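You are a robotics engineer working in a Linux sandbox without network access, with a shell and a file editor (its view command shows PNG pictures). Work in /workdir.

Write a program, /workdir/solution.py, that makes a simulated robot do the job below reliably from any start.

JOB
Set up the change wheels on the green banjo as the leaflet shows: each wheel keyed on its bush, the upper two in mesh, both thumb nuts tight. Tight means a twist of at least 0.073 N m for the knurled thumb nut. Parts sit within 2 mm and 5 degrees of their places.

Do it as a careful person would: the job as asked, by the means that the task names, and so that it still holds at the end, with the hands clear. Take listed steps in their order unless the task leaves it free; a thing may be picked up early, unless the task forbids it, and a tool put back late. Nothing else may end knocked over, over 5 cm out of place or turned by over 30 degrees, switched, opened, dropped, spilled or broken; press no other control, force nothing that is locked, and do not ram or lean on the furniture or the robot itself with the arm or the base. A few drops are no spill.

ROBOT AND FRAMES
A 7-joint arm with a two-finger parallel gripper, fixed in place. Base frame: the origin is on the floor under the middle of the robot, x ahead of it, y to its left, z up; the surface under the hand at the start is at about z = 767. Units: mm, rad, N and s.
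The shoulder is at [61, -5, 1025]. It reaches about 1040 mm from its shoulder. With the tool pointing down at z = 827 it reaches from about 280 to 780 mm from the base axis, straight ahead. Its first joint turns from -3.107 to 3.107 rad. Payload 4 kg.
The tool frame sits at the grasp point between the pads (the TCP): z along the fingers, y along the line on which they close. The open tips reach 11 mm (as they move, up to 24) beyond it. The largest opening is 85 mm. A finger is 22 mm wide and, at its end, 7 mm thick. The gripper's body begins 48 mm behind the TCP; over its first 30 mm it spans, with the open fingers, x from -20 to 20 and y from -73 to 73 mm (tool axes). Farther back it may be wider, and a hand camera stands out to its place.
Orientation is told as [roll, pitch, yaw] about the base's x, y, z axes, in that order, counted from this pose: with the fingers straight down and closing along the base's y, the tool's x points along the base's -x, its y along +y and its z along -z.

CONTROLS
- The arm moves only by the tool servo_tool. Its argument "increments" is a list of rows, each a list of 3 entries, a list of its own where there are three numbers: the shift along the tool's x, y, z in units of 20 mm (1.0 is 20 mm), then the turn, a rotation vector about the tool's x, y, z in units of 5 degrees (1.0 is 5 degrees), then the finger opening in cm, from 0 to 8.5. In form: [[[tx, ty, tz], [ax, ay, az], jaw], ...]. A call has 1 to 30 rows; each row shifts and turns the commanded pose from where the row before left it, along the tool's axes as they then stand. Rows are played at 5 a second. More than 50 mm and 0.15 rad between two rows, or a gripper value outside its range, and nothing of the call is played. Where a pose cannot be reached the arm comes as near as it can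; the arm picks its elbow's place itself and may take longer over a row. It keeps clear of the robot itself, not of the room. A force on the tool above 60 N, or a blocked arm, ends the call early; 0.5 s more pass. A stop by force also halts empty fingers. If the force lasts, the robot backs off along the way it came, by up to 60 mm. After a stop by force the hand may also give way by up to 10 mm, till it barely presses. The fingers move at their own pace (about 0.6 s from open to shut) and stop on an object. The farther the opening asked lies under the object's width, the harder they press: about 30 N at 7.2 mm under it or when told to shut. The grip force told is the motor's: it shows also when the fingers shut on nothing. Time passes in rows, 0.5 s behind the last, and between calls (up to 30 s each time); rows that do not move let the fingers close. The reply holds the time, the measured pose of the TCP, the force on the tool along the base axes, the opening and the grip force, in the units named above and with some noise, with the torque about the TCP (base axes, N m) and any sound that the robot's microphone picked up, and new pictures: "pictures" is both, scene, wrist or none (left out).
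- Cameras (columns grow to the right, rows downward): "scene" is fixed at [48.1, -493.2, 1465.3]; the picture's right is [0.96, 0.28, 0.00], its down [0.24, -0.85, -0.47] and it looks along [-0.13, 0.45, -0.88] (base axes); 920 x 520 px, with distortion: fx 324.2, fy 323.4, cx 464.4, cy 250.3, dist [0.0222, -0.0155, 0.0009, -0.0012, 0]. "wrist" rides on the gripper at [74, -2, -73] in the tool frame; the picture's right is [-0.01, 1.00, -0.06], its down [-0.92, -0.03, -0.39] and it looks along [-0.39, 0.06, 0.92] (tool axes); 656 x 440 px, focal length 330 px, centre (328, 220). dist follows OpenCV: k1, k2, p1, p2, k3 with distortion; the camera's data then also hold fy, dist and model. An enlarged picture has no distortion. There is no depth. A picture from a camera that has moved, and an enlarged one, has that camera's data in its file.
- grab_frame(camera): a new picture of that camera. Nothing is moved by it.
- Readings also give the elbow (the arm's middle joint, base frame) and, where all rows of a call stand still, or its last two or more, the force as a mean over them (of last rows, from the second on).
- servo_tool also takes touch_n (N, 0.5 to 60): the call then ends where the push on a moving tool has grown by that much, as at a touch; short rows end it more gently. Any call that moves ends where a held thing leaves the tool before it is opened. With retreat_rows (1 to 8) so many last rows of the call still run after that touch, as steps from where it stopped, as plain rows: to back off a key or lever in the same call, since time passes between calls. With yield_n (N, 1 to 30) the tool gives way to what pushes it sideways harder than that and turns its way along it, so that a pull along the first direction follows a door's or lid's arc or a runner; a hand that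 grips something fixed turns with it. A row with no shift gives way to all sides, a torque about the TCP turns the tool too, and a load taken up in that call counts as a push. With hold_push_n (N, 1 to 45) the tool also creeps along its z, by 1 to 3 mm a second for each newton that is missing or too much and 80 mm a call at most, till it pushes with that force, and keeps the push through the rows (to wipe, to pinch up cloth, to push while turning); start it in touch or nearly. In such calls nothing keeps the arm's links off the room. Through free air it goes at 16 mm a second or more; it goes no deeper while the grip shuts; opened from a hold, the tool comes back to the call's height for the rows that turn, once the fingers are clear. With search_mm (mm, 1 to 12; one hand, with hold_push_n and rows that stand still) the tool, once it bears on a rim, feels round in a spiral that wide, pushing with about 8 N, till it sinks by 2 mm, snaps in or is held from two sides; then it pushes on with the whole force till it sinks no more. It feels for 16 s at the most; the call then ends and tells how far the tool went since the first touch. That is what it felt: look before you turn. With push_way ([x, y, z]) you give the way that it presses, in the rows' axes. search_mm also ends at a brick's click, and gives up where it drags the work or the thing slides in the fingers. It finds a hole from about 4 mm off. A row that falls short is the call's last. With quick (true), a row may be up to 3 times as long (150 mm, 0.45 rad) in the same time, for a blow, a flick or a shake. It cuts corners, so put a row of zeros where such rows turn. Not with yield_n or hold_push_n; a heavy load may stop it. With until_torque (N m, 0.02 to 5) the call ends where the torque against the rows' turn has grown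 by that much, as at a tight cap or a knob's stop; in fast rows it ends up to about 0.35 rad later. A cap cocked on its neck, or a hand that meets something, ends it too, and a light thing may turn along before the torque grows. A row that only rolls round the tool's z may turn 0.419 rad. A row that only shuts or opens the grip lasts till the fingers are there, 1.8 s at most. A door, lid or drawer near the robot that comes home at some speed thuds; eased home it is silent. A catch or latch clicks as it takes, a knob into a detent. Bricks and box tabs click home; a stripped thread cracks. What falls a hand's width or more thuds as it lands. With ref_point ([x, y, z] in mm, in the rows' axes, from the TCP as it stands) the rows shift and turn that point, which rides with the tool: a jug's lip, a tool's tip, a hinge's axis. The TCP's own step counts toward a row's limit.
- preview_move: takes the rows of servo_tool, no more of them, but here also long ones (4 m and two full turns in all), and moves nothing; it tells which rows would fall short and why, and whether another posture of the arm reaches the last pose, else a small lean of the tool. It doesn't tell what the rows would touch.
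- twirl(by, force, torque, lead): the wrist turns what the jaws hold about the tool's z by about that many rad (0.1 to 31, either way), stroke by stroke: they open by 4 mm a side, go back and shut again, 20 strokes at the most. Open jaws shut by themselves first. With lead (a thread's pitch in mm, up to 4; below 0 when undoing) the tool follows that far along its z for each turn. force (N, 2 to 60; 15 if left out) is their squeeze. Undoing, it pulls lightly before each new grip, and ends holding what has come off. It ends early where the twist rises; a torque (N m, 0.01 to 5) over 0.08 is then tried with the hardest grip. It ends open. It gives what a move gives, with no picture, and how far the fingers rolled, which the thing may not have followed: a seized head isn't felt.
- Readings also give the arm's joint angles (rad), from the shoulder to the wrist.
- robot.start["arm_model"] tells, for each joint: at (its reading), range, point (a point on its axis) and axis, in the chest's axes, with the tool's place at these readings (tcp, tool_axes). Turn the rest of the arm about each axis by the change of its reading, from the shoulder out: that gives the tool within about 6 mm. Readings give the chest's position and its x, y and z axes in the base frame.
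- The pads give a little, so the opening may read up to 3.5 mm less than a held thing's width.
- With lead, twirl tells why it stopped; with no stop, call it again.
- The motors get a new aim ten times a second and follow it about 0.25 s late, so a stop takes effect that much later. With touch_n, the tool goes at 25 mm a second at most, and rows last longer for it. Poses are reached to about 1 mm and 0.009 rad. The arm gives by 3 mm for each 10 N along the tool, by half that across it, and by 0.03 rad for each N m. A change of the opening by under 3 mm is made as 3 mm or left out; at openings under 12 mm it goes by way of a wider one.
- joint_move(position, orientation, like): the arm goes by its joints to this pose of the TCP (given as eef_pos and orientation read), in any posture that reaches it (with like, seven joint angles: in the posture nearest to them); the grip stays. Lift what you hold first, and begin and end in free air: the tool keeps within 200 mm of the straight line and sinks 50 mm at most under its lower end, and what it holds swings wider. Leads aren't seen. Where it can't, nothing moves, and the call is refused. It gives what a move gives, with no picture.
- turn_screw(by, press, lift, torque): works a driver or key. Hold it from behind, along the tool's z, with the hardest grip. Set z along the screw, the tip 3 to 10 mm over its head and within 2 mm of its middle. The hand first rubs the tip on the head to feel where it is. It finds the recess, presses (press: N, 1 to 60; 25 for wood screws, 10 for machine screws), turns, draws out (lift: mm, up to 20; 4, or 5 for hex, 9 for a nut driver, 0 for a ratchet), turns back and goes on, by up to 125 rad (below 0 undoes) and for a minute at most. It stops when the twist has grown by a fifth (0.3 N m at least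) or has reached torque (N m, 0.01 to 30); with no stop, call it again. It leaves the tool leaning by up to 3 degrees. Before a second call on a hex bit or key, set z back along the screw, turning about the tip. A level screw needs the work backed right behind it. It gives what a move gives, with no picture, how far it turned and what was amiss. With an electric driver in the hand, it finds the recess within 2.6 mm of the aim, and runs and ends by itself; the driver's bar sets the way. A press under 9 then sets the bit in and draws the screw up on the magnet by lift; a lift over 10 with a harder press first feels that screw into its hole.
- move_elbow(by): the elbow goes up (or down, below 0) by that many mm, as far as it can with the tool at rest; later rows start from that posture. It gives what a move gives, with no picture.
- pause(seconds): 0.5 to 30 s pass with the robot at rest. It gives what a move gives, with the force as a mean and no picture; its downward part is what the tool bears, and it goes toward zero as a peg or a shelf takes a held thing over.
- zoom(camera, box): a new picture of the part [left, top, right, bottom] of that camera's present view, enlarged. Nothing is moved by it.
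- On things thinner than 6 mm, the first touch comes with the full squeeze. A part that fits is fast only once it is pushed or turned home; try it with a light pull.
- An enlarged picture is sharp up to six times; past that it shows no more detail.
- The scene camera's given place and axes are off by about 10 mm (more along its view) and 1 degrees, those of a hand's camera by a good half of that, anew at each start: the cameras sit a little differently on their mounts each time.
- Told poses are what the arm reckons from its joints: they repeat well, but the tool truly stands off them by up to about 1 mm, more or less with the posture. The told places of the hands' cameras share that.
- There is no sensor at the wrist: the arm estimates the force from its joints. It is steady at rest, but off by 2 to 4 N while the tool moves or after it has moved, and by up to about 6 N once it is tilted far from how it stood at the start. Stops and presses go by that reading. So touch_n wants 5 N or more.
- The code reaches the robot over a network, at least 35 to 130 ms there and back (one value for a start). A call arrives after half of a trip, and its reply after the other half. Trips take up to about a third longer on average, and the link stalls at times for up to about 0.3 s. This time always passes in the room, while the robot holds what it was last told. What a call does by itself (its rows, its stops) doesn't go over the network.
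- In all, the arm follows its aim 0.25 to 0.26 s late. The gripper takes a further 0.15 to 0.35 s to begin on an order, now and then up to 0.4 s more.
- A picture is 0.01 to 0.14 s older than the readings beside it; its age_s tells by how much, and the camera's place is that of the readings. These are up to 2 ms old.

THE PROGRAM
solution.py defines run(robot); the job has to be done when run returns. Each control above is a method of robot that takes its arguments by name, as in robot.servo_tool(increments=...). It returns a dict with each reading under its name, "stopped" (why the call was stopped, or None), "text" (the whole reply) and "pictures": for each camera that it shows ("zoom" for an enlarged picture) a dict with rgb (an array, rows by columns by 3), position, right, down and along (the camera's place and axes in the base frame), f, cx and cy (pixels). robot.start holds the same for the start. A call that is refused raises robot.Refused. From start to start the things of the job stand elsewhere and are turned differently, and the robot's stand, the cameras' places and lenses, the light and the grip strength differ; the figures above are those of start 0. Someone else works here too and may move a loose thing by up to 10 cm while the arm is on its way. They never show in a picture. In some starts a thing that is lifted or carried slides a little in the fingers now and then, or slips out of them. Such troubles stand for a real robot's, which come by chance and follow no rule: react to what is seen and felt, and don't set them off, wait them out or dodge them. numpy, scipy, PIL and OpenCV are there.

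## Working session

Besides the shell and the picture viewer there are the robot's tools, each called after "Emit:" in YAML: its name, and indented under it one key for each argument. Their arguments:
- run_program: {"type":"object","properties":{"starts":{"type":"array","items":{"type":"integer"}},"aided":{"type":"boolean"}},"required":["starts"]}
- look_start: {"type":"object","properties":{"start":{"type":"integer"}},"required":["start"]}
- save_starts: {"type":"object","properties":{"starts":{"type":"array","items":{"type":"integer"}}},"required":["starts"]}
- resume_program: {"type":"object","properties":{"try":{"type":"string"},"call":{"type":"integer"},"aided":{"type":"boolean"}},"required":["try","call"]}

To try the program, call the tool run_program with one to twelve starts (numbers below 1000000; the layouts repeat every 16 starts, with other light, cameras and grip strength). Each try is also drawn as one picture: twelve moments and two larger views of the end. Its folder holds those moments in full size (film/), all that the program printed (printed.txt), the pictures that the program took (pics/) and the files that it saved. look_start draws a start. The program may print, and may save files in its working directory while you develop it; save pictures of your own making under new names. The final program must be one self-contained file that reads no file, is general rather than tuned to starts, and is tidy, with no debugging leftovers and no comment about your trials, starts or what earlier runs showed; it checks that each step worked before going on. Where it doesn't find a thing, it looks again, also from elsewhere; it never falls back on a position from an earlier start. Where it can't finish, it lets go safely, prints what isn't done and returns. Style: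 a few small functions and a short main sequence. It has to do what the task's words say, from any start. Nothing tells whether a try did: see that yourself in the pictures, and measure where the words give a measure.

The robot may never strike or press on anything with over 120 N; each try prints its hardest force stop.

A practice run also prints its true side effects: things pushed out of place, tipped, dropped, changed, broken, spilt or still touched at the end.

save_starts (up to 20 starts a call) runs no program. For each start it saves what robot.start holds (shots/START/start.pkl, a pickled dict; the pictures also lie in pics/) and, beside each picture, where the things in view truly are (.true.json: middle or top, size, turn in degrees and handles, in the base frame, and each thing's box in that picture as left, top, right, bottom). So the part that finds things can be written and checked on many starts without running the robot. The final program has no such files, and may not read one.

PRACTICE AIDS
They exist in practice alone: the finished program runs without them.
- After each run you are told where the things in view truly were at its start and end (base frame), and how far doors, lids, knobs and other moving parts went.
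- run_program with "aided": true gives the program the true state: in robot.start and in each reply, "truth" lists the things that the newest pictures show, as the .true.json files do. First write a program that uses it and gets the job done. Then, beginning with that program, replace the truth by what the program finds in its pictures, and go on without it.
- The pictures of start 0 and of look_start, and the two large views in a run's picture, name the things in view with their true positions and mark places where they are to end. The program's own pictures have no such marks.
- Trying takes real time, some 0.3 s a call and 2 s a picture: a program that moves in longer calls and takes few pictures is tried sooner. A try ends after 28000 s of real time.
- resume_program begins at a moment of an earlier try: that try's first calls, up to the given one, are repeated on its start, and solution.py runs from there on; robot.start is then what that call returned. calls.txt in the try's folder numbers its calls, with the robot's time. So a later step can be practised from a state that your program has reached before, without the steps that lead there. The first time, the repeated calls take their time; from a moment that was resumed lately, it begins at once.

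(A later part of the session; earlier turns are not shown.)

View /workdir/my/a.png

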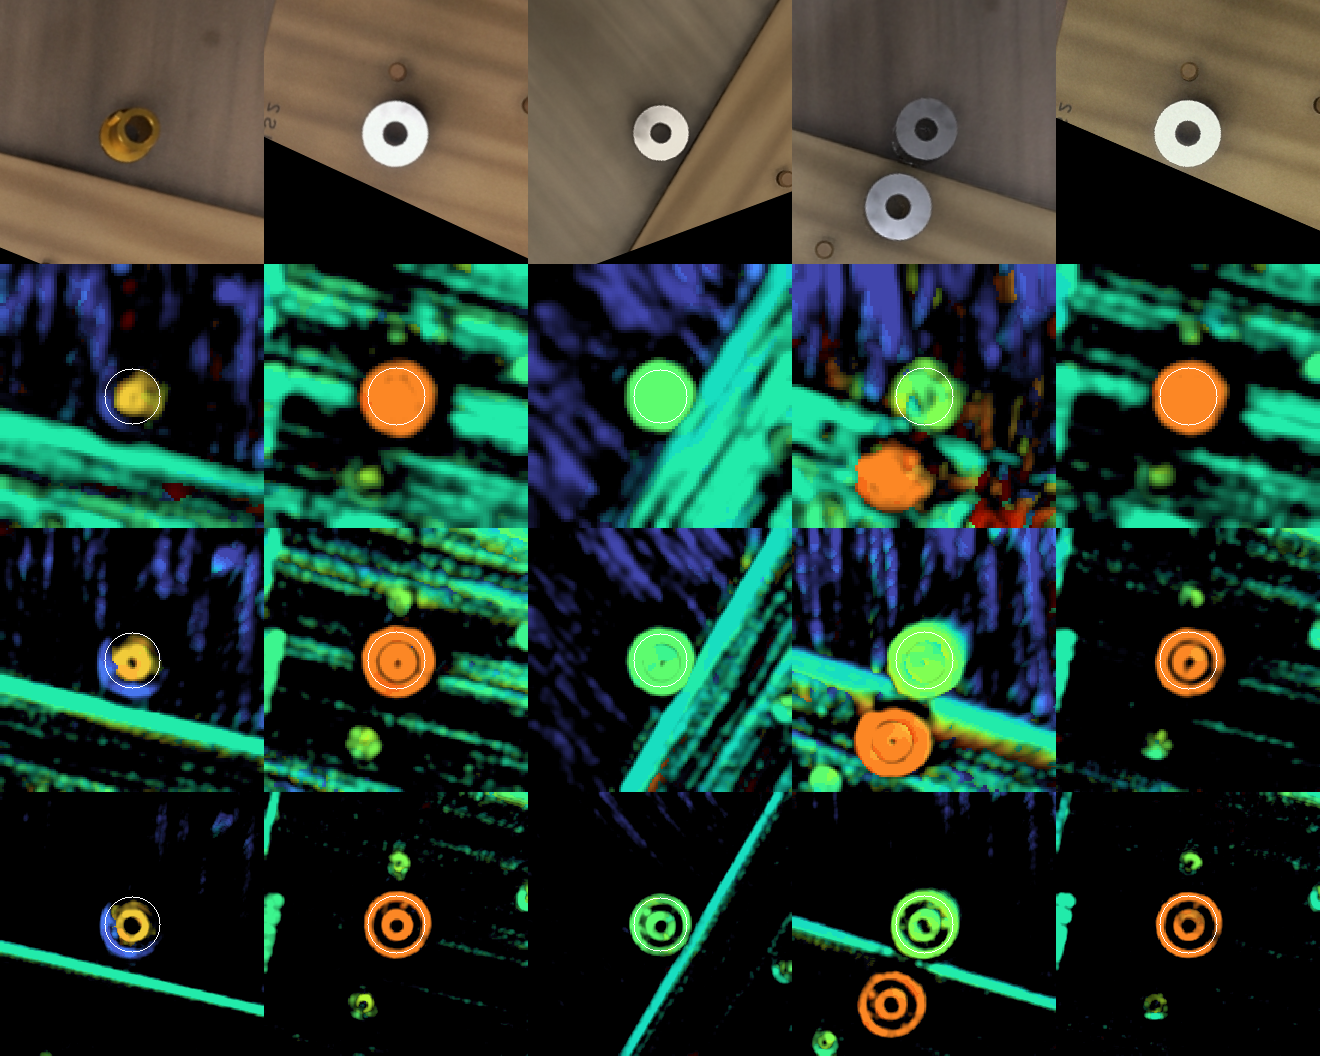

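```bash
cd /workdir && ls && wc -l src/* && cat src/a_base.py src/b_view.py
```

```text
build.py
cal0.py
collect.py
data.py
dev.py
devhead.py
dims.py
dims2.py
e1.py
ed.py
kin.py
last.py
lib0.py
mont.py
my
pics
runs
shots
solution.py
src
start0
t1.py
t10.py
t11.py
t12.py
t13.py
t14.py
t15.py
t16.py
t2.py
t3.py
t4.py
t5.py
t6.py
t7.py
t8.py
t9.py
truth.py
vc.py
x1.py
x2.py
x3.py
x4.py
x5.py
x6.py
zs.py
  111 src/a_base.py
  120 src/b_view.py
  241 src/c_shapes.py
  127 src/d_find.py
  153 src/e_hand.py
  198 src/f_bench.py
  206 src/g_handle.py
  145 src/h_steps.py
   60 src/i_main.py
 1361 total
"""Set up the change wheels on the banjo as the leaflet shows.

Lengths are in mm and angles in rad. Poses are 4 x 4 matrices in the base frame. The sizes of
the parts are nominal ones; the kit's true scale is measured on the banjo.
"""
import itertools
from contextlib import suppress
from dataclasses import dataclass, replace
from functools import cached_property

import cv2
import numpy as np
from scipy import ndimage
from scipy.optimize import least_squares
from scipy.spatial import KDTree
from scipy.spatial.transform import Rotation

TAU = 2 * np.pi
UP = np.array([0.0, 0.0, 1.0])
FINGERS_DOWN = np.diag([-1.0, 1.0, -1.0])
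SHOULDER = np.array([60.0, 0.0, 1025.0])


class Setback(Exception):
    """A step has not worked."""


# ---------------------------------------------------------------- geometry

def turn(vector):
    return Rotation.from_rotvec(vector).as_matrix()


def turn_vector(axes):
    return Rotation.from_matrix(axes).as_rotvec()


def pose(position, axes=np.eye(3)):
    return np.block([[axes, np.reshape(position, (3, 1))], [np.zeros(3), 1.0]])


def apply(frame, points):
    return np.asarray(points) @ frame[:3, :3].T + frame[:3, 3]


def shifted(frame, shift):
    return pose(frame[:3, 3] + shift, frame[:3, :3])


def offset(a, b):
    """The distance and the angle between two poses."""
    step = np.linalg.inv(a) @ b
    return np.linalg.norm(step[:3, 3]), np.linalg.norm(turn_vector(step[:3, :3]))


def unit(vectors):
    return vectors / (np.linalg.norm(vectors, axis=-1, keepdims=True) + 1e-9)


def heading(angle):
    return np.stack([np.cos(angle), np.sin(angle), np.zeros_like(angle)], axis=-1)


def angle_of(vector):
    return np.arctan2(vector[1], vector[0])


def wrap(angle, period=TAU):
    return (angle + period / 2) % period - period / 2


def bearing(point):
    return angle_of(point - SHOULDER)


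def apart(a, b):
    """The level distance between points."""
    return np.linalg.norm((a - b)[..., :2], axis=-1)


def polar(angle, radius, height):
    return SHOULDER * [1, 1, 0] + radius * heading(angle) + height * UP


def grid(xs, ys, zs):
    return np.stack(np.meshgrid(xs, ys, zs), axis=-1).reshape(-1, 3).astype(float)


def tool_axes(yaw, lean=0.0):
    """Fingers down and the camera looking along yaw; a positive lean raises the camera."""
    return Rotation.from_euler("ZY", [yaw, lean]).as_matrix() @ FINGERS_DOWN


def tool_yaw(tool):
    return angle_of(tool[:3, 1]) - TAU / 4


def tip_reach(opening):
    """How far the fingertips stand out beyond the TCP."""
    return np.interp(opening, [0, 20, 35, 50, 65, 75, 85], [24, 24.2, 23.3, 21, 17.6, 14.5, 10.8])


def finger_boxes(opening):
    """Opposite corners of the boxes that hold one finger, in the tool's frame."""
    gap, tip = opening / 2, tip_reach(opening)
    return np.array([[[-11, gap, tip - 38], [11, gap + 7.5, tip]],
                     [[-9, gap + 6, tip - 38], [9, gap + 12, tip - 4]],
                     [[-9, gap + 6, tip - 38], [9, gap + 16, tip - 12]],
                     [[-20, 0.9 * gap, -48], [20, gap + 32, tip - 36]]])


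# ---------------------------------------------------------------- pictures

def told_camera(picture):
    return pose(picture["position"], np.stack([picture[k] for k in ("right", "down", "along")], 1))


class View:
    """A picture of the hand camera, with the tool's pose and opening at that moment."""

    def __init__(self, picture, hand):
        self.rgb, self.f = picture["rgb"], picture["f"]
        self.middle = np.array([picture["cx"], picture["cy"]]) - 0.5
        self.hand, self.tool, self.opening = hand, hand.tool, hand.width
        self.fields = {}

    @property
    def camera(self):
        return self.tool @ self.hand.mount

    @property
    def eye(self):
        return self.camera[:3, 3]

    @property
    def lens(self):
        """The matrix that takes a line of sight to its pixel times its depth."""
        return np.c_[self.f * np.eye(3, 2), [*self.middle, 1]] @ self.camera[:3, :3].T

    def pixel(self, points):
        scaled = (points - self.eye) @ self.lens.T
        return scaled[..., :2] / np.maximum(scaled[..., 2:], 1.0)

    def ray(self, pixels):
        """Directions in the camera's axes."""
        return np.c_[(pixels - self.middle) / self.f, np.ones(len(pixels))]

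    def px_per_mm(self, point):
        return self.f / max((point - self.eye) @ self.camera[:3, 2], 1.0)

    @cached_property
    def clear(self):
        """1 where the picture shows the scene, 0 on the fingers and at the border."""
        mask = np.pad(np.ones(np.subtract(self.rgb.shape[:2], 4), np.float32), 2)
        for box, side in itertools.product(finger_boxes(self.opening), (1, -1)):
            corners = self.pixel(apply(self.tool, grid(*(box.T + [-1, 1])) * [1, side, 1]))
            cv2.fillConvexPoly(mask, cv2.convexHull(corners.astype(np.int32)), 0)
        return mask

    def sample(self, image, points):
        """The image's values at an M x N array of points."""
        return cv2.remap(image, self.pixel(points).astype(np.float32), None, cv2.INTER_LINEAR)

    def shows(self, points):
        return self.sample(self.clear, np.reshape(points, (1, -1, 3)))[0] > 0.99

    def plan_view(self, image, corner, size, cell):
        """The image as laid onto the level plane through corner, with rows along y."""
        steps = np.stack([[cell, 0, 0], [0, cell, 0], corner - self.eye], 1)
        return cv2.warpPerspective(image, self.lens @ steps, size,
                                   flags=cv2.INTER_LINEAR | cv2.WARP_INVERSE_MAP)

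    def edge_field(self, blur):
        """Cosine and sine of twice the edge direction (of length 1 on a clear edge), and the mask."""
        blur = 2 ** (round(2 * np.log2(max(blur, 0.7))) / 2)
        if blur not in self.fields:
            image = cv2.GaussianBlur(np.sqrt(self.rgb.astype(np.float32) + 10), (0, 0), blur)
            slope = cv2.Scharr(image, -1, 1, 0) + 1j * cv2.Scharr(image, -1, 0, 1)
            power = (abs(slope) ** 2).sum(2)
            floor = 3 * np.median(power) + (4 / blur) ** 2
            around = cv2.GaussianBlur(power, (0, 0), 2 * blur)
            field = (slope ** 2).sum(2) / (0.7 * power + 0.5 * around + floor) * self.clear
            self.fields[blur] = np.dstack([field.real, field.imag, self.clear]).astype(np.float32)
        return self.fields[blur]


def match_features(views):
    """Pairs of rays to the same detail: the two tool poses and the two directions."""
    sift = cv2.SIFT_create(1000, contrastThreshold=0.015, enable_precise_upscale=True)
    found = [sift.detectAndCompute(view.rgb, None) for view in views]
    seen = [(view, view.ray(cv2.KeyPoint_convert(spots)), looks)
            for view, (spots, looks) in zip(views, found) if len(spots) > 2]
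    pairs = []
    for (a, rays_a, looks_a), (b, rays_b, looks_b) in itertools.combinations(seen, 2):
        if 30 < np.linalg.norm(a.eye - b.eye) < 260:
            pairs += [(a.tool, b.tool, rays_a[best.queryIdx], rays_b[best.trainIdx])
                      for best, second in cv2.BFMatcher().knnMatch(looks_a, looks_b, k=2)
                      if best.distance < 0.7 * second.distance]
    pairs = [pair for pair in pairs if np.linalg.norm(pair[2] - pair[3]) > 0.02]
    if len(pairs) < 30:
        raise Setback("the pictures show too little detail")
    return [np.array(column) for column in zip(*pairs)]


def triangulate(pairs, mount):
    """Where each pair of rays meets, and by how many mrad it misses."""
    first, second = pairs[0] @ mount, pairs[1] @ mount
    a = np.einsum("nij,nj->ni", first[:, :3, :3], pairs[2])
    b = np.einsum("nij,nj->ni", second[:, :3, :3], pairs[3])
    across, base = np.cross(a, b), second[:, :3, 3] - first[:, :3, 3]
    depth = (np.cross(base, b) * across).sum(1) / (across ** 2).sum(1)
    miss = 1000 * (base * unit(across)).sum(1) / depth
    return first[:, :3, 3] + a * depth[:, None], np.where((depth > 80) & (depth < 900), miss, 999)


def calibrate(hand, views):
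    """Correct the camera's place on the hand; return the points that the views share."""
    def mount(error):
        return hand.told_mount @ pose(error[:3], turn(error[3:] / 500))

    def misses(error):
        return np.r_[triangulate(pairs, mount(error))[1], 0.15 * error]

    pairs, error = match_features(views), np.zeros(6)
    for spread in (20.0, 6.0, 2.0):
        error = least_squares(misses, error, bounds=(-25, 25), loss="cauchy", f_scale=spread).x
    hand.mount = mount(error)
    points, miss = triangulate(pairs, hand.mount)
    return points[abs(miss) < 4]
```

```bash
cd /workdir && cat src/c_shapes.py src/d_find.py
```

```text
# ---------------------------------------------------------------- models of the parts

NO_EDGES = np.zeros((0, 6))


@dataclass(frozen=True, eq=False)
class Shape:
    """A part about its own z axis, with z = 0 on its lower face and x through its key."""
    name: str
    drums: tuple        # the solid, as cylinders: radius, foot, top
    bore: float
    edges: np.ndarray   # N x 6: points on its sharp edges, and the edges' directions
    marks: np.ndarray   # the same for those edges that tell how it is turned
    tint: tuple = ()    # how much redder and bluer it is than the wooden boards, as log ratios
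    teeth: int = 0

    @property
    def radius(self):
        return max(drum[0] for drum in self.drums)

    @property
    def height(self):
        return self.drums[-1][2]

    def mounted(self):
        """The shape with only those edges that the other parts on its stud leave in sight."""
        def bare(edges):
            return edges[np.hypot(*edges[:, :2].T) > 11 if self.teeth else edges[:, 2] > 13]
        return replace(self, edges=bare(self.edges), marks=bare(self.marks))


def circle(radius, z, x=0.0):
    angles = np.linspace(0, TAU, int(16 + 3 * radius), endpoint=False)
    return np.c_[radius * heading(angles) + [x, 0, z], heading(angles + TAU / 4)]


def lines(corners, count=4):
    shares = (np.arange(count)[:, None] + 1) / (count + 1)
    return np.vstack([np.c_[a + shares * (b - a), np.tile(unit(b - a), (count, 1))]
                      for a, b in itertools.pairwise(np.array(corners, float))])


def notch(start, end, z, count):
    """Three sides of a tooth, key or keyway; start and end are each a radius and a half width."""
    return lines([[x, side * y, z] for side in (1, -1) for x, y in (start, end)[::side]], count)


def wheel_shape(teeth, tint):
    pitch = 0.75 * teeth
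    tooth = notch((pitch + 0.4, 0.93), (pitch + 1.5, 0.42), 10, 1).reshape(-1, 3)
    rim = [(tooth @ turn(UP * k * TAU / teeth)).reshape(-1, 6) for k in range(teeth)]
    paint = [circle(pitch - 2.15, 10), circle(8.8, 10), circle(8.2, 10)]
    return Shape(f"{teeth} tooth wheel", ((pitch + 1.5, 0, 10),), 8.2, np.vstack(paint),
                 np.vstack(rim + [notch((8.3, 1.9), (10.5, 1.9), 10, 8)]), tint, teeth)


BUSH = Shape(
    "bush", ((11.45, 0, 2.5), (8, 2.5, 23.5)), 5.2,
    np.vstack([circle(5.2, 23.1), circle(5.6, 23.5), circle(7.6, 23.5), circle(8, 23.1),
               circle(8, 2.55), circle(11.1, 2.5), circle(11.5, 2.1), circle(11.5, 0.3),
               circle(5.2, 0.4)]),
    np.vstack([notch((8, 1.2), (9.7, 1.2), 22, 5), notch((8, 1.5), (10, 1.5), 21.7, 5)]
              + [lines([[x, y, 3], [x, y, 22]], 5)
                 for x, y in ((9.7, -1.5), (10, -1.2), (10, 1.2), (9.7, 1.5))]),
    (0.05, -0.38))
KNURL = [lines(11.9 * heading(k * TAU / 18) + [[0, 0, 6], [0, 0, 16]], 3) for k in range(18)]
NUT = Shape(
    "thumb nut", ((11, 0, 3), (8, 3, 6), (11.9, 6.3, 16)), 4.2,
    np.vstack([circle(11.73, 16), circle(4.3, 15.7), circle(4.66, 16), circle(11.8, 6.8),
               circle(11, 2.9), circle(10.8, 0.1), circle(5.2, 0), circle(4.25, 1), *KNURL]),
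    NO_EDGES, (-0.11, 0.2))
STUD = Shape(
    "stud", ((11, -3, 0), (5, 0, 24), (3.9, 24, 35.5)), 0.0,
    np.vstack([circle(10.8, 0), circle(3.05, 35.5)]), NO_EDGES)
WHEELS = {20: wheel_shape(20, (-0.1, 0.17)), 24: wheel_shape(24, (-0.02, -0.2)),
          30: wheel_shape(30, (-0.22, 0.41)), 36: wheel_shape(36, (0.4, 0.11))}
STUD_SPACING = 45.6
BANJO = Shape(
    "banjo", STUD.drums, 0.0,
    np.vstack([STUD.edges, STUD.edges + [STUD_SPACING, 0, 0, 0, 0, 0]]),
    np.vstack([circle(13.3, -3, -48), lines([[12, -4.4, -3], [33, -4.4, -3]], 10),
               lines([[12, 4.4, -3], [33, 4.4, -3]], 10)]))
COLLAR_HEIGHT = 20.5
THREAD_PITCH = 1.25
TIGHT = 0.073  # N m
BOARD_HEIGHT = 12.0
FAINT, LIKELY, SURE = 0.35, 0.47, 0.58  # scores from which a fit is believed


@dataclass(frozen=True, eq=False)
class Part:
    """A shape at a pose; score is about the share of its outline that the pictures bear out."""
    shape: Shape
    scale: float
    frame: np.ndarray
    score: float = 0.0

    @property
    def foot(self):
        return self.frame[:3, 3]

    @property
    def axis(self):
        return self.frame[:3, 2]

    @property
    def centre(self):
        return self.on_axis(self.shape.height / 2)

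    @property
    def key(self):
        return angle_of(self.frame[:3, 0])

    @property
    def tilt(self):
        return np.arccos(np.clip(self.axis[2], -1, 1))

    @property
    def lowest(self):
        return min(self.on_axis(z)[2] - self.scale * radius * np.sin(self.tilt)
                   for radius, *ends in self.shape.drums for z in ends)

    def on_axis(self, z):
        return self.foot + self.scale * z * self.axis

    def moved(self, shift=(0, 0, 0), rotation=(0, 0, 0), about=None):
        about, rotation = self.centre if about is None else about, turn(rotation)
        return replace(self, frame=pose(about + shift - rotation @ about, rotation) @ self.frame)

    def carried(self, motion):
        return replace(self, frame=motion @ self.frame)

    def place(self, points):
        return apply(self.frame, self.scale * points)


def outline(part, view, marks=True, stride=1):
    """The part's edges and contours that the view can see, in the part's own frame."""
    shape = part.shape
    eye = apply(np.linalg.inv(part.frame), view.eye) / part.scale
    edges = [shape.edges] + [shape.marks] * marks
    for radius, foot, top in shape.drums:
        if len(shape.edges) and not shape.teeth and np.hypot(*eye[:2]) > 2 * radius:
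            for side in (1, -1):
                at = radius * heading(angle_of(eye) + side * np.arccos(radius / np.hypot(*eye[:2])))
                count = int((top - foot) * np.hypot(*unit(eye)[:2])) + 1
                edges.append(lines([at + foot * UP, at + top * UP], count))
    edges = np.vstack(edges)[::stride]
    sight = edges[:, :3] + np.arange(1.2, 30, 0.8)[:, None, None] * unit(eye - edges[:, :3])
    out, z = np.hypot(sight[..., 0], sight[..., 1]), sight[..., 2]
    hidden = np.any([(out > shape.bore + 0.3) & (out < radius - 0.1) & (z > foot) & (z < top)
                     for radius, foot, top in shape.drums], axis=(0, 1))
    edge_on = shape.teeth and unit(eye - shape.height * UP)[2] < 0.2
    return edges[:1] if edge_on or hidden.all() else edges[~hidden]


def project(part, view, edges):
    """Pixels of the edge points, and the edges' normals in the picture."""
    pixels = view.pixel(part.place(edges[:, :3]))
    along = unit(view.pixel(part.place(edges[:, :3] + 0.1 * edges[:, 3:])) - pixels)
    return pixels, along[:, ::-1] * [1, -1]


def agreement(part, views, shifts, slack, marks=True):
    """For each shift of the part: how well edges in the views follow its outline."""
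    total, count, wanted = np.zeros(len(shifts)), np.zeros(len(shifts)), 1
    stride = 1 + int(3 * slack)
    for view in views:
        edges = outline(part, view, marks, stride)
        normal = project(part, view, edges)[1] @ [1, 1j]
        sight = np.float32(view.lens @ (part.place(edges[:, :3]) - view.eye).T)
        x, y, depth = sight[:, None] + np.float32(view.lens @ shifts.T)[..., None]
        field = view.edge_field(slack * view.px_per_mm(part.centre))
        found = cv2.remap(field, x / depth, y / depth, cv2.INTER_LINEAR)
        total += found[..., 0] @ (normal ** 2).real + found[..., 1] @ (normal ** 2).imag
        count += found[..., 2].sum(1)
        wanted += max(len(edges), 0.5 * len(part.shape.edges) / stride)
    return total / np.maximum(count, 0.6 * wanted)


def best_of(parts):
    return max(parts, key=lambda part: part.score)


def search(guesses, views, slack, shifts=np.zeros((1, 3)), marks=True):
    """The guess and shift that suit the views best."""
    def best_shift(part):
        scores = agreement(part, views, shifts, slack, marks)
        return replace(part.moved(shifts[scores.argmax()]), score=scores.max())
    return best_of(map(best_shift, guesses))


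def nearest_edges(part, view, reach, marks):
    """For each outline point in sight, the clearest edge within reach along its normal."""
    edges = outline(part, view, marks)
    pixels, normals = project(part, view, edges)
    reach = max(reach * view.px_per_mm(part.centre), 2.0)
    steps = np.arange(-reach - 3, reach + 3, 0.2)
    probes = (pixels[:, None] + steps[:, None] * normals[:, None]).astype(np.float32)
    image = cv2.GaussianBlur(view.rgb.astype(np.float32), (0, 0), 1.0)
    profiles = cv2.remap(image, probes, None, cv2.INTER_LINEAR, borderMode=cv2.BORDER_REPLICATE)
    slopes = np.linalg.norm(ndimage.gaussian_filter1d(profiles, 3, axis=1, order=1), axis=2)
    peaks = slopes * (slopes == ndimage.maximum_filter1d(slopes, 3, axis=1))
    peaks *= np.exp(-(steps / reach) ** 2)
    weights = np.minimum(peaks.max(1), 1) * view.shows(part.place(edges[:, :3]))
    found = pixels + steps[peaks.argmax(1), None] * normals
    return edges[:, :3], found, normals * weights[:, None] / view.px_per_mm(part.centre)


def refine(part, views, tilts=False, scales=False, marks=True, reaches=(1.2, 0.7, 0.4, 0.25)):
    """Fit the part's pose, and if asked its tilt and scale, to the edges near its outline."""
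    free = np.array([1, 1, 1, tilts, tilts, marks, scales])

    def varied(change):
        change = change * free
        rotation = np.r_[change[3:5], 0] + change[5] * part.axis
        if tilts:
            rotation = part.frame[:3, :3] @ change[3:6]
        return replace(part.moved(change[:3], rotation / 20), scale=part.scale + change[6] / 100)

    def misses(change):
        trial = varied(change)
        return np.concatenate([0.05 * change] + [
            ((view.pixel(trial.place(points)) - found) * normals).sum(1)
            for view, (points, found, normals) in zip(views, seen)])

    for reach in reaches:
        seen = [nearest_edges(part, view, reach, marks) for view in views]
        part = varied(least_squares(misses, np.zeros(7), loss="cauchy", f_scale=reach / 4).x)
    return search([part], views, 0.15, marks=marks)


def turned_copies(part, count):
    return [part.moved(rotation=part.axis * k * TAU / count) for k in range(count)]


def square(reach, step, heights=(0,)):
    side = np.arange(-reach, reach + step / 2, step)
    return grid(side, side, heights)


# ---------------------------------------------------------------- finding things

def texture(view):
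    """Fine detail at even contrast; the fourth channel tells where it is valid."""
    light = np.log(view.rgb.astype(np.float32) + 12)
    detail = cv2.GaussianBlur(light, (0, 0), 0.8) - cv2.GaussianBlur(light, (0, 0), 2.2)
    contrast = np.sqrt(cv2.GaussianBlur((detail ** 2).sum(2), (0, 0), 2.5) + 0.03 ** 2)
    return np.dstack([detail / contrast[..., None], view.clear]) * view.clear[..., None]


def disc(size):
    return cv2.getStructuringElement(cv2.MORPH_ELLIPSE, (size, size))


class Relief:
    """Heights above the bench, from the level at which overlapping views agree best."""
    CELL = 1.25

    def __init__(self, views, table):
        eyes = np.array([view.eye[:2] for view in views])
        self.views, self.corner = views, np.r_[eyes.min(0) - 170, table]
        size = tuple(int(n) for n in (np.ptp(eyes, axis=0) + 340) / self.CELL)
        self.cells = self.corner + self.CELL * grid(*map(range, size), 0).reshape(*size[::-1], 3)
        textures = [texture(view) for view in views]
        self.heights, best = np.zeros(size[::-1], np.float32), np.zeros(size[::-1])
        for height in np.arange(0, 64, 1.5):
            match = self.match(textures, size, height)
            merit = (match > 0.3) * (match - 0.003 * height)
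            self.heights[merit > best] = height
            best = np.maximum(best, merit)
        gaps, nearest = ndimage.distance_transform_edt(best == 0, return_indices=True)
        filled = cv2.medianBlur(self.heights[tuple(nearest)] * (gaps < 15), 3)
        self.heights = cv2.dilate(cv2.erode(filled, disc(9)), disc(5))
        laid = sum(view.plan_view((view.rgb + np.float32(12)) * view.clear[..., None],
                                  self.corner + 16 * UP, size, self.CELL) for view in views)
        self.tints = np.log((laid[..., ::2] + 1) / (laid[..., 1:2] + 1))
        self.tints -= np.median(self.tints[abs(self.heights - BOARD_HEIGHT) < 3], axis=0)

    def match(self, textures, size, height):
        total, squares = np.zeros((2, *size[::-1], 4), np.float32)
        for view, image in zip(self.views, textures):
            laid = view.plan_view(image, self.corner + height * UP, size, self.CELL)
            cv2.accumulate(laid, total)
            cv2.accumulateSquare(laid, squares)
        colours = np.float32([1, 1, 1, 0])
        count, own = total[..., 3], squares @ colours
        shared = (total ** 2 @ colours - own) / np.maximum(count * (count - 1), 4)
        own = cv2.GaussianBlur(own / np.maximum(count, 1), (0, 0), 1.6)
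        return cv2.GaussianBlur(shared, (0, 0), 1.6) / (own + 0.08)

    def tops(self):
        """Points on whatever stands above the bench."""
        standing = self.heights > 4
        return self.cells[standing] + self.heights[standing, None] * UP

    def forget(self, part):
        under = apart(self.cells, part.centre) < part.shape.radius + 6
        self.heights[under] = np.minimum(self.heights[under], part.lowest - self.corner[2])
        self.tints[under] = 0

    def views_of(self, point):
        views = sorted(self.views, key=lambda view: np.linalg.norm(view.eye - point))
        return [view for view in views if view.shows(point + square(12, 24)).all()][:4]

    def candidates(self, shape, scale):
        """Upright parts at the raised places that have the shape's colour, scored by both."""
        size = shape.radius / self.CELL
        ratio = cv2.GaussianBlur(self.tints, (0, 0), 2) @ [1, 1j] / complex(*shape.tint)
        like = np.minimum(abs(ratio), 1) * np.exp(-(np.angle(ratio) / 0.7) ** 2)
        like = cv2.GaussianBlur(like * (self.heights > 6), (0, 0), size / 1.6)
        tops = cv2.dilate(self.heights, disc(int(size)))
        for cell in zip(*np.nonzero((like == cv2.dilate(like, disc(17))) & (like > 0.12))):
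            place = self.cells[cell] + max(tops[cell] - scale * shape.height, 0) * UP
            part = Part(shape, scale, pose(place))
            fit = search([part], self.views_of(place), 0.8, square(8, 1, (-4, 0, 4, 8)), False)
            yield replace(fit if fit.score > 0.4 else part, score=fit.score + 0.5 * like[cell])


def tilted(shape, scale, tilt, count):
    """Parts about the origin that lean by this much, in so many directions."""
    parts = [Part(shape, scale, pose([0, 0, 0], turn(tilt * heading(k * TAU / count))))
             for k in range(count)]
    return [part.moved(-part.centre) for part in parts]


def find_key(part, views):
    """Turn a located bush or wheel till its key, or its teeth and keyway, suit the views."""
    def support(copy):
        return search([copy], views, 0.15).score * len(outline(copy, views[0])) ** 0.3

    if not len(part.shape.marks):
        return part
    marks_only = replace(part, shape=replace(part.shape, edges=NO_EDGES))
    copies = turned_copies(marks_only, 15 * (part.shape.teeth or 20))
    return replace(max(copies, key=support), shape=part.shape)


def polish(guesses, views, shifts, tilts, slack=0.5, tries=4, marks=False):
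    """The best fit that grows out of the guesses and shifts."""
    rough = sorted((search([guess], views, slack, shifts, marks) for guess in guesses),
                   key=lambda part: -part.score)
    fits = [refine(part, views, marks=marks, reaches=(1.2, 0.7)) for part in rough[:tries]]
    return best_of(refine(part, views, tilts, marks=marks, reaches=(2 * slack, 0.7, 0.4, 0.25))
                   for part in fits)


def with_key(part, views):
    return refine(find_key(part, views), views, np.sin(part.tilt) > 0.03, reaches=(0.4, 0.25))


def refind(part, view, reach, depths):
    """The pose of a part that has shifted by up to reach, and sunk by about one of the depths."""
    sight, teeth = part.centre - view.eye, part.shape.teeth
    copies = turned_copies(part, 6 * teeth)[:6] if teeth else [part]
    guesses = [copy.moved(-depth * sight / sight[2]) for depth in depths for copy in copies]
    fit = polish(guesses, [view], square(reach, 0.6), np.sin(part.tilt) > 0.03, 0.4, 4, teeth > 0)
    return with_key(fit, [view])


def recognise(shape, scale, place, views):
    """The pose of a part near the place, whichever way it lies."""
    guesses = [part.moved(place) for tilt in np.radians(range(0, 91 if shape.teeth else 181, 10))
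               for part in tilted(shape, scale, tilt, int(36 * np.sin(tilt)) + 1)]
    shifts = square(10, 1.25, (-8, -4, 0, 4, 8))
    return with_key(polish(guesses, views, shifts, True, 0.7, 12), views)
```

```bash
cd /workdir && cat src/e_hand.py src/f_bench.py
```

```text
# ---------------------------------------------------------------- the hand

LONGEST = 725  # from the shoulder to the wrist


def wrist_spin(tool):
    """The tool's yaw against the arm; the last joint's stop lies where this wraps."""
    return (tool_yaw(tool) - bearing(tool[:3, 3])) % TAU


def stretch(tool):
    """The distance from the shoulder to the wrist."""
    return np.linalg.norm(apply(tool, [0, 0, -309]) - SHOULDER)


def within_reach(tool):
    return 340 < stretch(tool) < LONGEST - 5 and 0.4 < wrist_spin(tool) < TAU - 0.4


def drawn_in(tool):
    """The pose, moved toward the base as far as the arm's length demands."""
    for _ in range(3):
        tool = shifted(tool, min(LONGEST - stretch(tool), 0) * heading(bearing(tool[:3, 3])))
    return tool


def path(start, end, pace=45.0):
    """Poses from start to end, round the base and clear of the last joint's stop."""
    def coordinates(tool):
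        place, lean = tool[:3, 3], turn_vector(tool_axes(tool_yaw(tool)).T @ tool[:3, :3])
        return np.r_[bearing(place), apart(place, SHOULDER), place[2], wrist_spin(tool), lean]

    count = 1
    while True:
        way = [drawn_in(pose(polar(*c[:3]), tool_axes(c[0] + c[3]) @ turn(c[4:])))
               for c in np.linspace(coordinates(start), coordinates(end), count + 1)]
        longest = np.max([np.divide(offset(a, b), (pace, 0.14)) for a, b in itertools.pairwise(way)])
        if longest <= 1:
            return way[1:] if offset(start, way[0])[0] < 1 else way
        count = int(count * longest) + 1


def room(tool, opening, points):
    """The gap between the hand, taken as a few boxes, and the points; below 0 if they meet."""
    body = [[[-38, 0, -300], [38, 73, -48]], [[-62, 0, -160], [98, 45, -68]]]
    boxes = np.vstack([finger_boxes(opening), body])
    local = apply(np.linalg.inv(tool), points)
    local[:, 1] = abs(local[:, 1])
    outside = local - np.clip(local, boxes[:, :1], boxes[:, 1:])
    gaps = np.r_[np.linalg.norm(outside, axis=2).min(0), [100] * 3]
    return np.sort(gaps)[:3].mean() - 0.05 * (gaps == 0).sum()


class Hand:
    """The arm with its gripper and camera."""

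    def __init__(self, robot):
        self.robot, self.jaw, self.held = robot, 85.0, None
        self.read(robot.start)
        self.aim = self.tool
        self.lens = robot.start["pictures"]["wrist"]
        self.mount = self.told_mount = np.linalg.inv(self.tool) @ told_camera(self.lens)

    def read(self, reply):
        axes = Rotation.from_euler("xyz", reply["orientation"]).as_matrix() @ FINGERS_DOWN
        self.tool, self.width = pose(reply["eef_pos"], axes), reply["width"]
        self.joints = reply["joint angles"]
        self.reply = reply  #D
        if not any(w in (reply["stopped"] or "row's line") for w in ("row's line", "rose to the")) or "short by" in reply["text"] or "sound" in reply["text"] or "crack" in reply["text"]: log("   !", brief(reply))  #D
        return "out of reach" if "out of reach" in reply["text"] else reply["stopped"] or ""

    def unwind(self, place):
        """Take the plain posture, with the elbow up and the wrist unturned."""
        facing = bearing(place)
        self.read(self.robot.joint_move(position=place.tolist(), orientation=[0, 0, facing + 0.5],
                                        like=[facing, 0.4, 0, 1.6, 0, 1.1, -2.6]))
        self.aim = pose(place, tool_axes(facing + 0.5))

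    def play(self, poses, **options):
        """Go through the poses; False if a touch has ended the move before the last one."""
        for first in range(0, len(poses), 30):
            way = [self.aim, *poses[first:first + 30]]
            steps = [np.linalg.inv(a) @ b for a, b in itertools.pairwise(way)]
            rows = [[(step[:3, 3] / 20).tolist(),
                     (np.degrees(turn_vector(step[:3, :3])) / 5).tolist(), self.jaw / 10]
                    for step in steps]
            stop = self.read(self.robot.servo_tool(increments=rows, **options))
            self.aim = self.tool if stop else way[-1]
            if "row's line" in stop:
                self.aim = min(path(way[0], way[-1], 0.1),
                               key=lambda tool: np.linalg.norm(tool - self.tool))
                return False
            if stop:
                raise Setback(stop)
        return True

    def move(self, *stations, rest=2):
        legs = [path(a, b) for a, b in itertools.pairwise([self.aim, *stations])]
        self.play(sum(legs, []) + legs[-1][-1:] * rest)

    def arrive(self, *stations):
        """Move through free air, and raise the elbow if turns of the wrist have swung it out."""
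        self.move(*stations, rest=3)
        if abs(self.joints[2]) > 0.4:
            self.read(self.robot.move_elbow(by=200))
        lag = np.linalg.inv(self.aim) @ self.tool
        self.aim = self.aim @ pose(lag[:3, 3] / 2, turn(turn_vector(lag[:3, :3]) / 2))

    def feel(self, target, pace=3.0, force=7.0):
        """Go slowly to the target; False if the tool touched something first."""
        return self.play(path(self.aim, target, pace), touch_n=force)

    def seek(self):
        """Press lightly and feel round for the way in."""
        with suppress(Setback):
            self.play([self.aim] * 3, hold_push_n=8, search_mm=2)
        self.aim = self.tool

    def grip(self, opening):
        self.jaw = min(opening, 85.0)
        self.play([self.aim] * 2)

    def twirl(self, **options):
        """Turn what is between the fingers, rise off it and roll back; True if it went tight."""
        roll = self.joints[6]
        stop = self.read(self.robot.twirl(**options))
        log("twirl", options, self.tool[:3, 3] - self.aim[:3, 3], self.reply["fingers rolled"], stop, spy(self))  #D
        self.aim, self.jaw = self.tool, self.width
        clear, back = shifted(self.aim, 20 * UP), self.joints[6] - roll
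        self.play([clear] * 2 + [clear @ pose([0, 0, 0], turn(angle * UP))
                                 for angle in np.linspace(0, back, int(abs(back) / 0.14) + 2)])
        return "rose to the torque" in stop

    def look_from(self, place, yaw, lean=0.0, point=None, span=0.0):
        self.arrive(pose(place, tool_axes(yaw, lean)))
        return self.look(point, span)

    def look(self, point=None, span=0.0):
        """A picture; with a point, an enlarged one of that many mm around it."""
        if point is None:
            picture = self.robot.grab_frame(camera="wrist")["pictures"]["wrist"]
        else:
            wide = View(self.lens, self)
            size = np.array(wide.rgb.shape[1::-1])
            half = size / 2 * np.clip(span * wide.px_per_mm(point) / size[1], 1 / 6, 1)
            middle = np.clip(wide.pixel(point), half, size - half)
            box = np.r_[middle - half, middle + half].astype(int).tolist()
            picture = self.robot.zoom(camera="wrist", box=box)["pictures"]["zoom"]
        self.tool = told_camera(picture) @ np.linalg.inv(self.told_mount)
        record(picture, self)  #D
        return View(picture, self)


# ---------------------------------------------------------------- the bench

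def nearer_end_first(hand, spins):
    return spins if wrist_spin(hand.aim) < TAU / 2 else spins[::-1]


def look_out(hand, facing, height):
    """Views from high up across the bench, to the left and to the right."""
    return [hand.look_from(polar(facing + step, 420, height), facing + step + spin, -0.3)
            for spin in nearer_end_first(hand, (0.6, TAU - 0.6)) for step in (-0.17, 0, 0.17)]


def look_around(hand, middle):
    """Views of a point from all sides, with the tool leaning to and fro."""
    yaws = bearing(middle) + nearer_end_first(hand, np.linspace(0.6, TAU - 0.6, 10))
    return [hand.look_from(middle + 135 * UP + 130 * lean * heading(yaw), yaw, lean)
            for yaw, lean in zip(yaws, itertools.cycle((0.45, 0.1, -0.25)))]


def commonest_level(points):
    levels = points[:, 2]
    if len(levels) < 10:
        raise Setback("the bench is not in sight")
    counts, steps = np.histogram(levels, np.arange(levels.min(), levels.max() + 6, 3))
    return np.median(levels[abs(levels - steps[counts.argmax()] - 1.5) < 4])


def green_plate(views, level):
    """The middle and direction of the long green plate that the views show at this level."""
    corner, votes = np.array([-640.0, -700.0, level]), 0
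    for view in views:
        red, green, blue = cv2.split(cv2.blur(view.rgb, (3, 3)) + np.float32(8))
        greenish = (green > 1.1 * red) & (green ** 2 > 1.1 * red * blue)
        votes += view.plan_view((greenish - np.float32(0.4)) * view.clear, corner, (700, 700), 2)
    near = cv2.circle(np.zeros((700, 700), np.uint8), (350, 350), 380, 1, -1)
    mask = cv2.morphologyEx(near * (votes > 0.7), cv2.MORPH_CLOSE, np.ones((5, 5)))
    cv2.imwrite(f"green{len(SHOTS)}.png", mask * 255)  #D
    plates = []
    for blob in cv2.findContours(mask, cv2.RETR_EXTERNAL, cv2.CHAIN_APPROX_SIMPLE)[0]:
        (x, y), (a, b), angle = cv2.minAreaRect(2 * blob)
        if 130 < max(a, b) < 230 and 50 < min(a, b) < 110 and cv2.contourArea(2 * blob) > a * b / 2:
            plates.append((corner + [x, y, 0], np.radians(angle + 90 * (b > a))))
    if not plates:
        raise Setback("the banjo is not in sight")
    return min(plates, key=lambda plate: apart(plate[0], SHOULDER))


def face_banjo(hand, start):
    """Turn toward the banjo; return its rough middle and the views from high in front of it."""
    for facing in (bearing(start), 0.0, -0.7, 0.7):
        with suppress(Setback):
            for _ in range(3):
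                views = look_out(hand, facing, start[2])
                points = calibrate(hand, views)
                level = commonest_level(points[abs(start[2] - points[:, 2] - 300) < 150])
                log("facing", facing, level, (hand.mount - hand.told_mount)[:3, 3])  #D
                middle = green_plate(views, level + 5)[0]
                if abs(bearing(middle) - facing) < 0.15:
                    return middle, views
                facing = bearing(middle)
    raise Setback("the banjo is nowhere in sight")


def fit_banjo(views, level):
    middle, direction = green_plate(views, level)
    guesses = [Part(BANJO, scale, pose(middle - 14 * heading(yaw), turn(yaw * UP)))
               for scale in (0.93, 0.99, 1.05)
               for yaw in direction + np.add.outer([0, TAU / 2], [-0.06, 0, 0.06]).ravel()]
    banjo = search(guesses, views[::2], 0.7, square(12, 1.5, (-4, -1, 2, 5)))
    log("green", middle, direction, banjo.score, banjo.foot)  #D
    return refine(banjo, views, scales=True, reaches=(2, 1.2, 0.7, 0.4))


def leaflet_face(points, table):
    """Points spread over the leaning sheet on which most of the high details lie."""
    high = points[(points[:, 2] > table + 60) & (apart(points, SHOULDER) < 1000)]
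    if len(high) < 20:
        return np.zeros((0, 3))
    a, b, c = high[np.random.default_rng(0).integers(len(high), size=(3, 300))]
    normals = unit(np.cross(b - a, c - a))
    near = (abs(high @ normals.T - (a * normals).sum(1)) < 3) & (abs(normals[:, 2]) > 0.1)
    on, normal = high[near[:, near.sum(0).argmax()]], normals[near.sum(0).argmax()]
    along = unit(np.cross(UP, normal))
    axes = np.stack([along, np.cross(normal, along), normal])
    low, top = np.percentile(on @ axes.T, [1, 99], axis=0)
    face = grid(np.arange(low[0] - 40, top[0] + 48, 8), np.arange(low[1] - 200, top[1] + 150, 8),
                [(low[2] + top[2]) / 2]) @ axes
    log("leaflet", len(high), len(on), normal, top - low)  #D
    return face[face[:, 2] > table]


class Bench:
    """What is known of the workplace: the banjo, the leaflet and the lie of the loose things."""

    def __init__(self, hand):
        self.hand, self.start, self.stacks, self.suspects = hand, hand.tool[:3, 3], [], []
        self.table, self.bumps = self.start[2] - 200, np.zeros((0, 3))

    def explore(self):
        """Find the banjo, set the camera's data right and map the bench."""
        hand = self.hand
        hand.unwind(polar(bearing(hand.tool[:3, 3]), 420, self.start[2]))
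        self.middle, views = face_banjo(hand, hand.aim[:3, 3])
        self.table = self.middle[2] - BOARD_HEIGHT
        around, survey = look_around(hand, self.middle), self.sweep()
        points = calibrate(hand, views + around + survey)
        level = commonest_level(points[apart(points, self.middle) < 50])
        log("level", level, (hand.mount - hand.told_mount)[:3, 3])  #D
        self.measure(fit_banjo(around, level))
        self.leaflet = leaflet_face(points, self.table)
        self.relief = Relief(survey + around, self.table)

    def sweep(self):
        """Overlapping views of the bench on both sides of the banjo."""
        radius = apart(self.middle, SHOULDER)
        facings = bearing(self.middle) + np.linspace(-480, 440, 22) / (radius + 70)
        return [self.hand.look_from(polar(facing, radius + out, self.table + 170), facing + 1.4, 0.25)
                for facing, out in zip(facings, itertools.cycle((-70, 60, 120, 10)))]

    def survey(self):
        self.relief = Relief(self.sweep(), self.table)

    def measure(self, banjo):
        """The kit's scale and the banjo's exact place, from pairs of enlarged views."""
        between = banjo.place(np.array([STUD_SPACING / 2, 0, 15]))
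        spins = nearer_end_first(self.hand, np.linspace(0.8, TAU - 0.8, 4))
        pairs = [[self.hand.look_from(between + turn(yaw * UP) @ [35, side, 70], yaw, 0.3, between, 110)
                  for side in (-50, 50)] for yaw in bearing(between) + spins]
        fits = [refine(banjo, pair, scales=True) for pair in pairs]
        for fit in fits: log("pair %.4f %.2f" % (fit.scale, fit.score), fit.foot, np.degrees(fit.key))  #D
        self.scale = np.median([fit.scale for fit in fits])
        banjo = refine(replace(banjo, scale=self.scale), sum(pairs, []))
        self.banjo = banjo; log("banjo %.4f %.2f" % (self.scale, banjo.score), banjo.foot)  #D
        if banjo.score < 0.3:
            raise Setback("the studs are not in sight")
        self.table = banjo.foot[2] - COLLAR_HEIGHT * self.scale
        self.stacks = [[replace(banjo.moved(along * self.scale * heading(banjo.key)), shape=STUD)]
                       for along in (0, STUD_SPACING)]

    @property
    def fitted(self):
        return sum(self.stacks, [])

    def above(self, tool):
        """The pose at the height at which a held part clears everything but the leaflet."""
        return shifted(tool, (self.table + 108 - tool[2, 3]) * UP)

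    def obstacles(self, part):
        """Points on the other things that the hand could meet when it is at the part."""
        rims = [other.place(circle(other.shape.radius, other.shape.height)[:, :3])
                for other in self.fitted]
        points = np.vstack([self.relief.tops()[::3], *rims])
        away, rise = apart(points, part.centre), points[:, 2] - part.lowest
        points = points[(away > part.shape.radius * self.scale + 4.5) & (rise > 3) & (rise > away / 4 - 15)]
        return np.vstack([points, self.bumps, self.leaflet[apart(self.leaflet, part.centre) < 300]])

    def travel(self, target):
        """Go up and across, to above the target."""
        stations = [self.above(self.hand.aim), self.above(target)]
        if min(room(tool, self.hand.jaw, self.leaflet) for tool in path(*stations)) < 20:
            stations[1:1] = [pose(polar(bearing(tool[:3, 3]), 500, tool[2, 3]), tool[:3, :3])
                             for tool in stations]
        self.hand.arrive(*stations)

    def examine(self, shape, place):
        """Go and see how a part of this shape lies near the place."""
        yaw = bearing(place) + np.copysign(0.8, bearing(place) - bearing(self.middle))
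        self.hand.jaw, views = 85, []
        for side in (-50, 50):
            self.travel(pose(place + turn(yaw * UP) @ [-15, side, 0], tool_axes(yaw)))
            views.append(self.hand.look(place, 2 * shape.radius + 30))
        part = recognise(shape, self.scale, place, views)
        log("examine", shape.name, place, part.centre - place, "tilt", np.degrees(part.tilt), "score", part.score)  #D
        return part

    def is_loose(self, part):
        """False for a part that is fitted already, printed on the leaflet or off the work area."""
        taken = [other.centre for other in self.fitted if other.shape.name == part.shape.name]
        taken = np.vstack([self.leaflet, *taken])
        return apart(part.centre, self.middle) < 500 and (apart(taken, part.centre) > 12).all()

    def find(self, shape):
        """A loose part of this shape; the bench is surveyed anew if none is where it was."""
        for tries in (5, 8, 25):
            guesses = filter(self.is_loose, self.relief.candidates(shape, self.scale))
            guesses, seen = sorted(guesses, key=lambda guess: -guess.score), []
            for place in self.suspects + [guess.centre for guess in guesses[:tries]]:
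                part = self.examine(shape, place)
                if self.is_loose(part) and part.score > LIKELY:
                    seen.append(part)
                    if part.score > SURE:
                        break
            if seen:
                return best_of(seen)
            self.survey()
        raise Setback(f"no loose {shape.name} is in sight")
```

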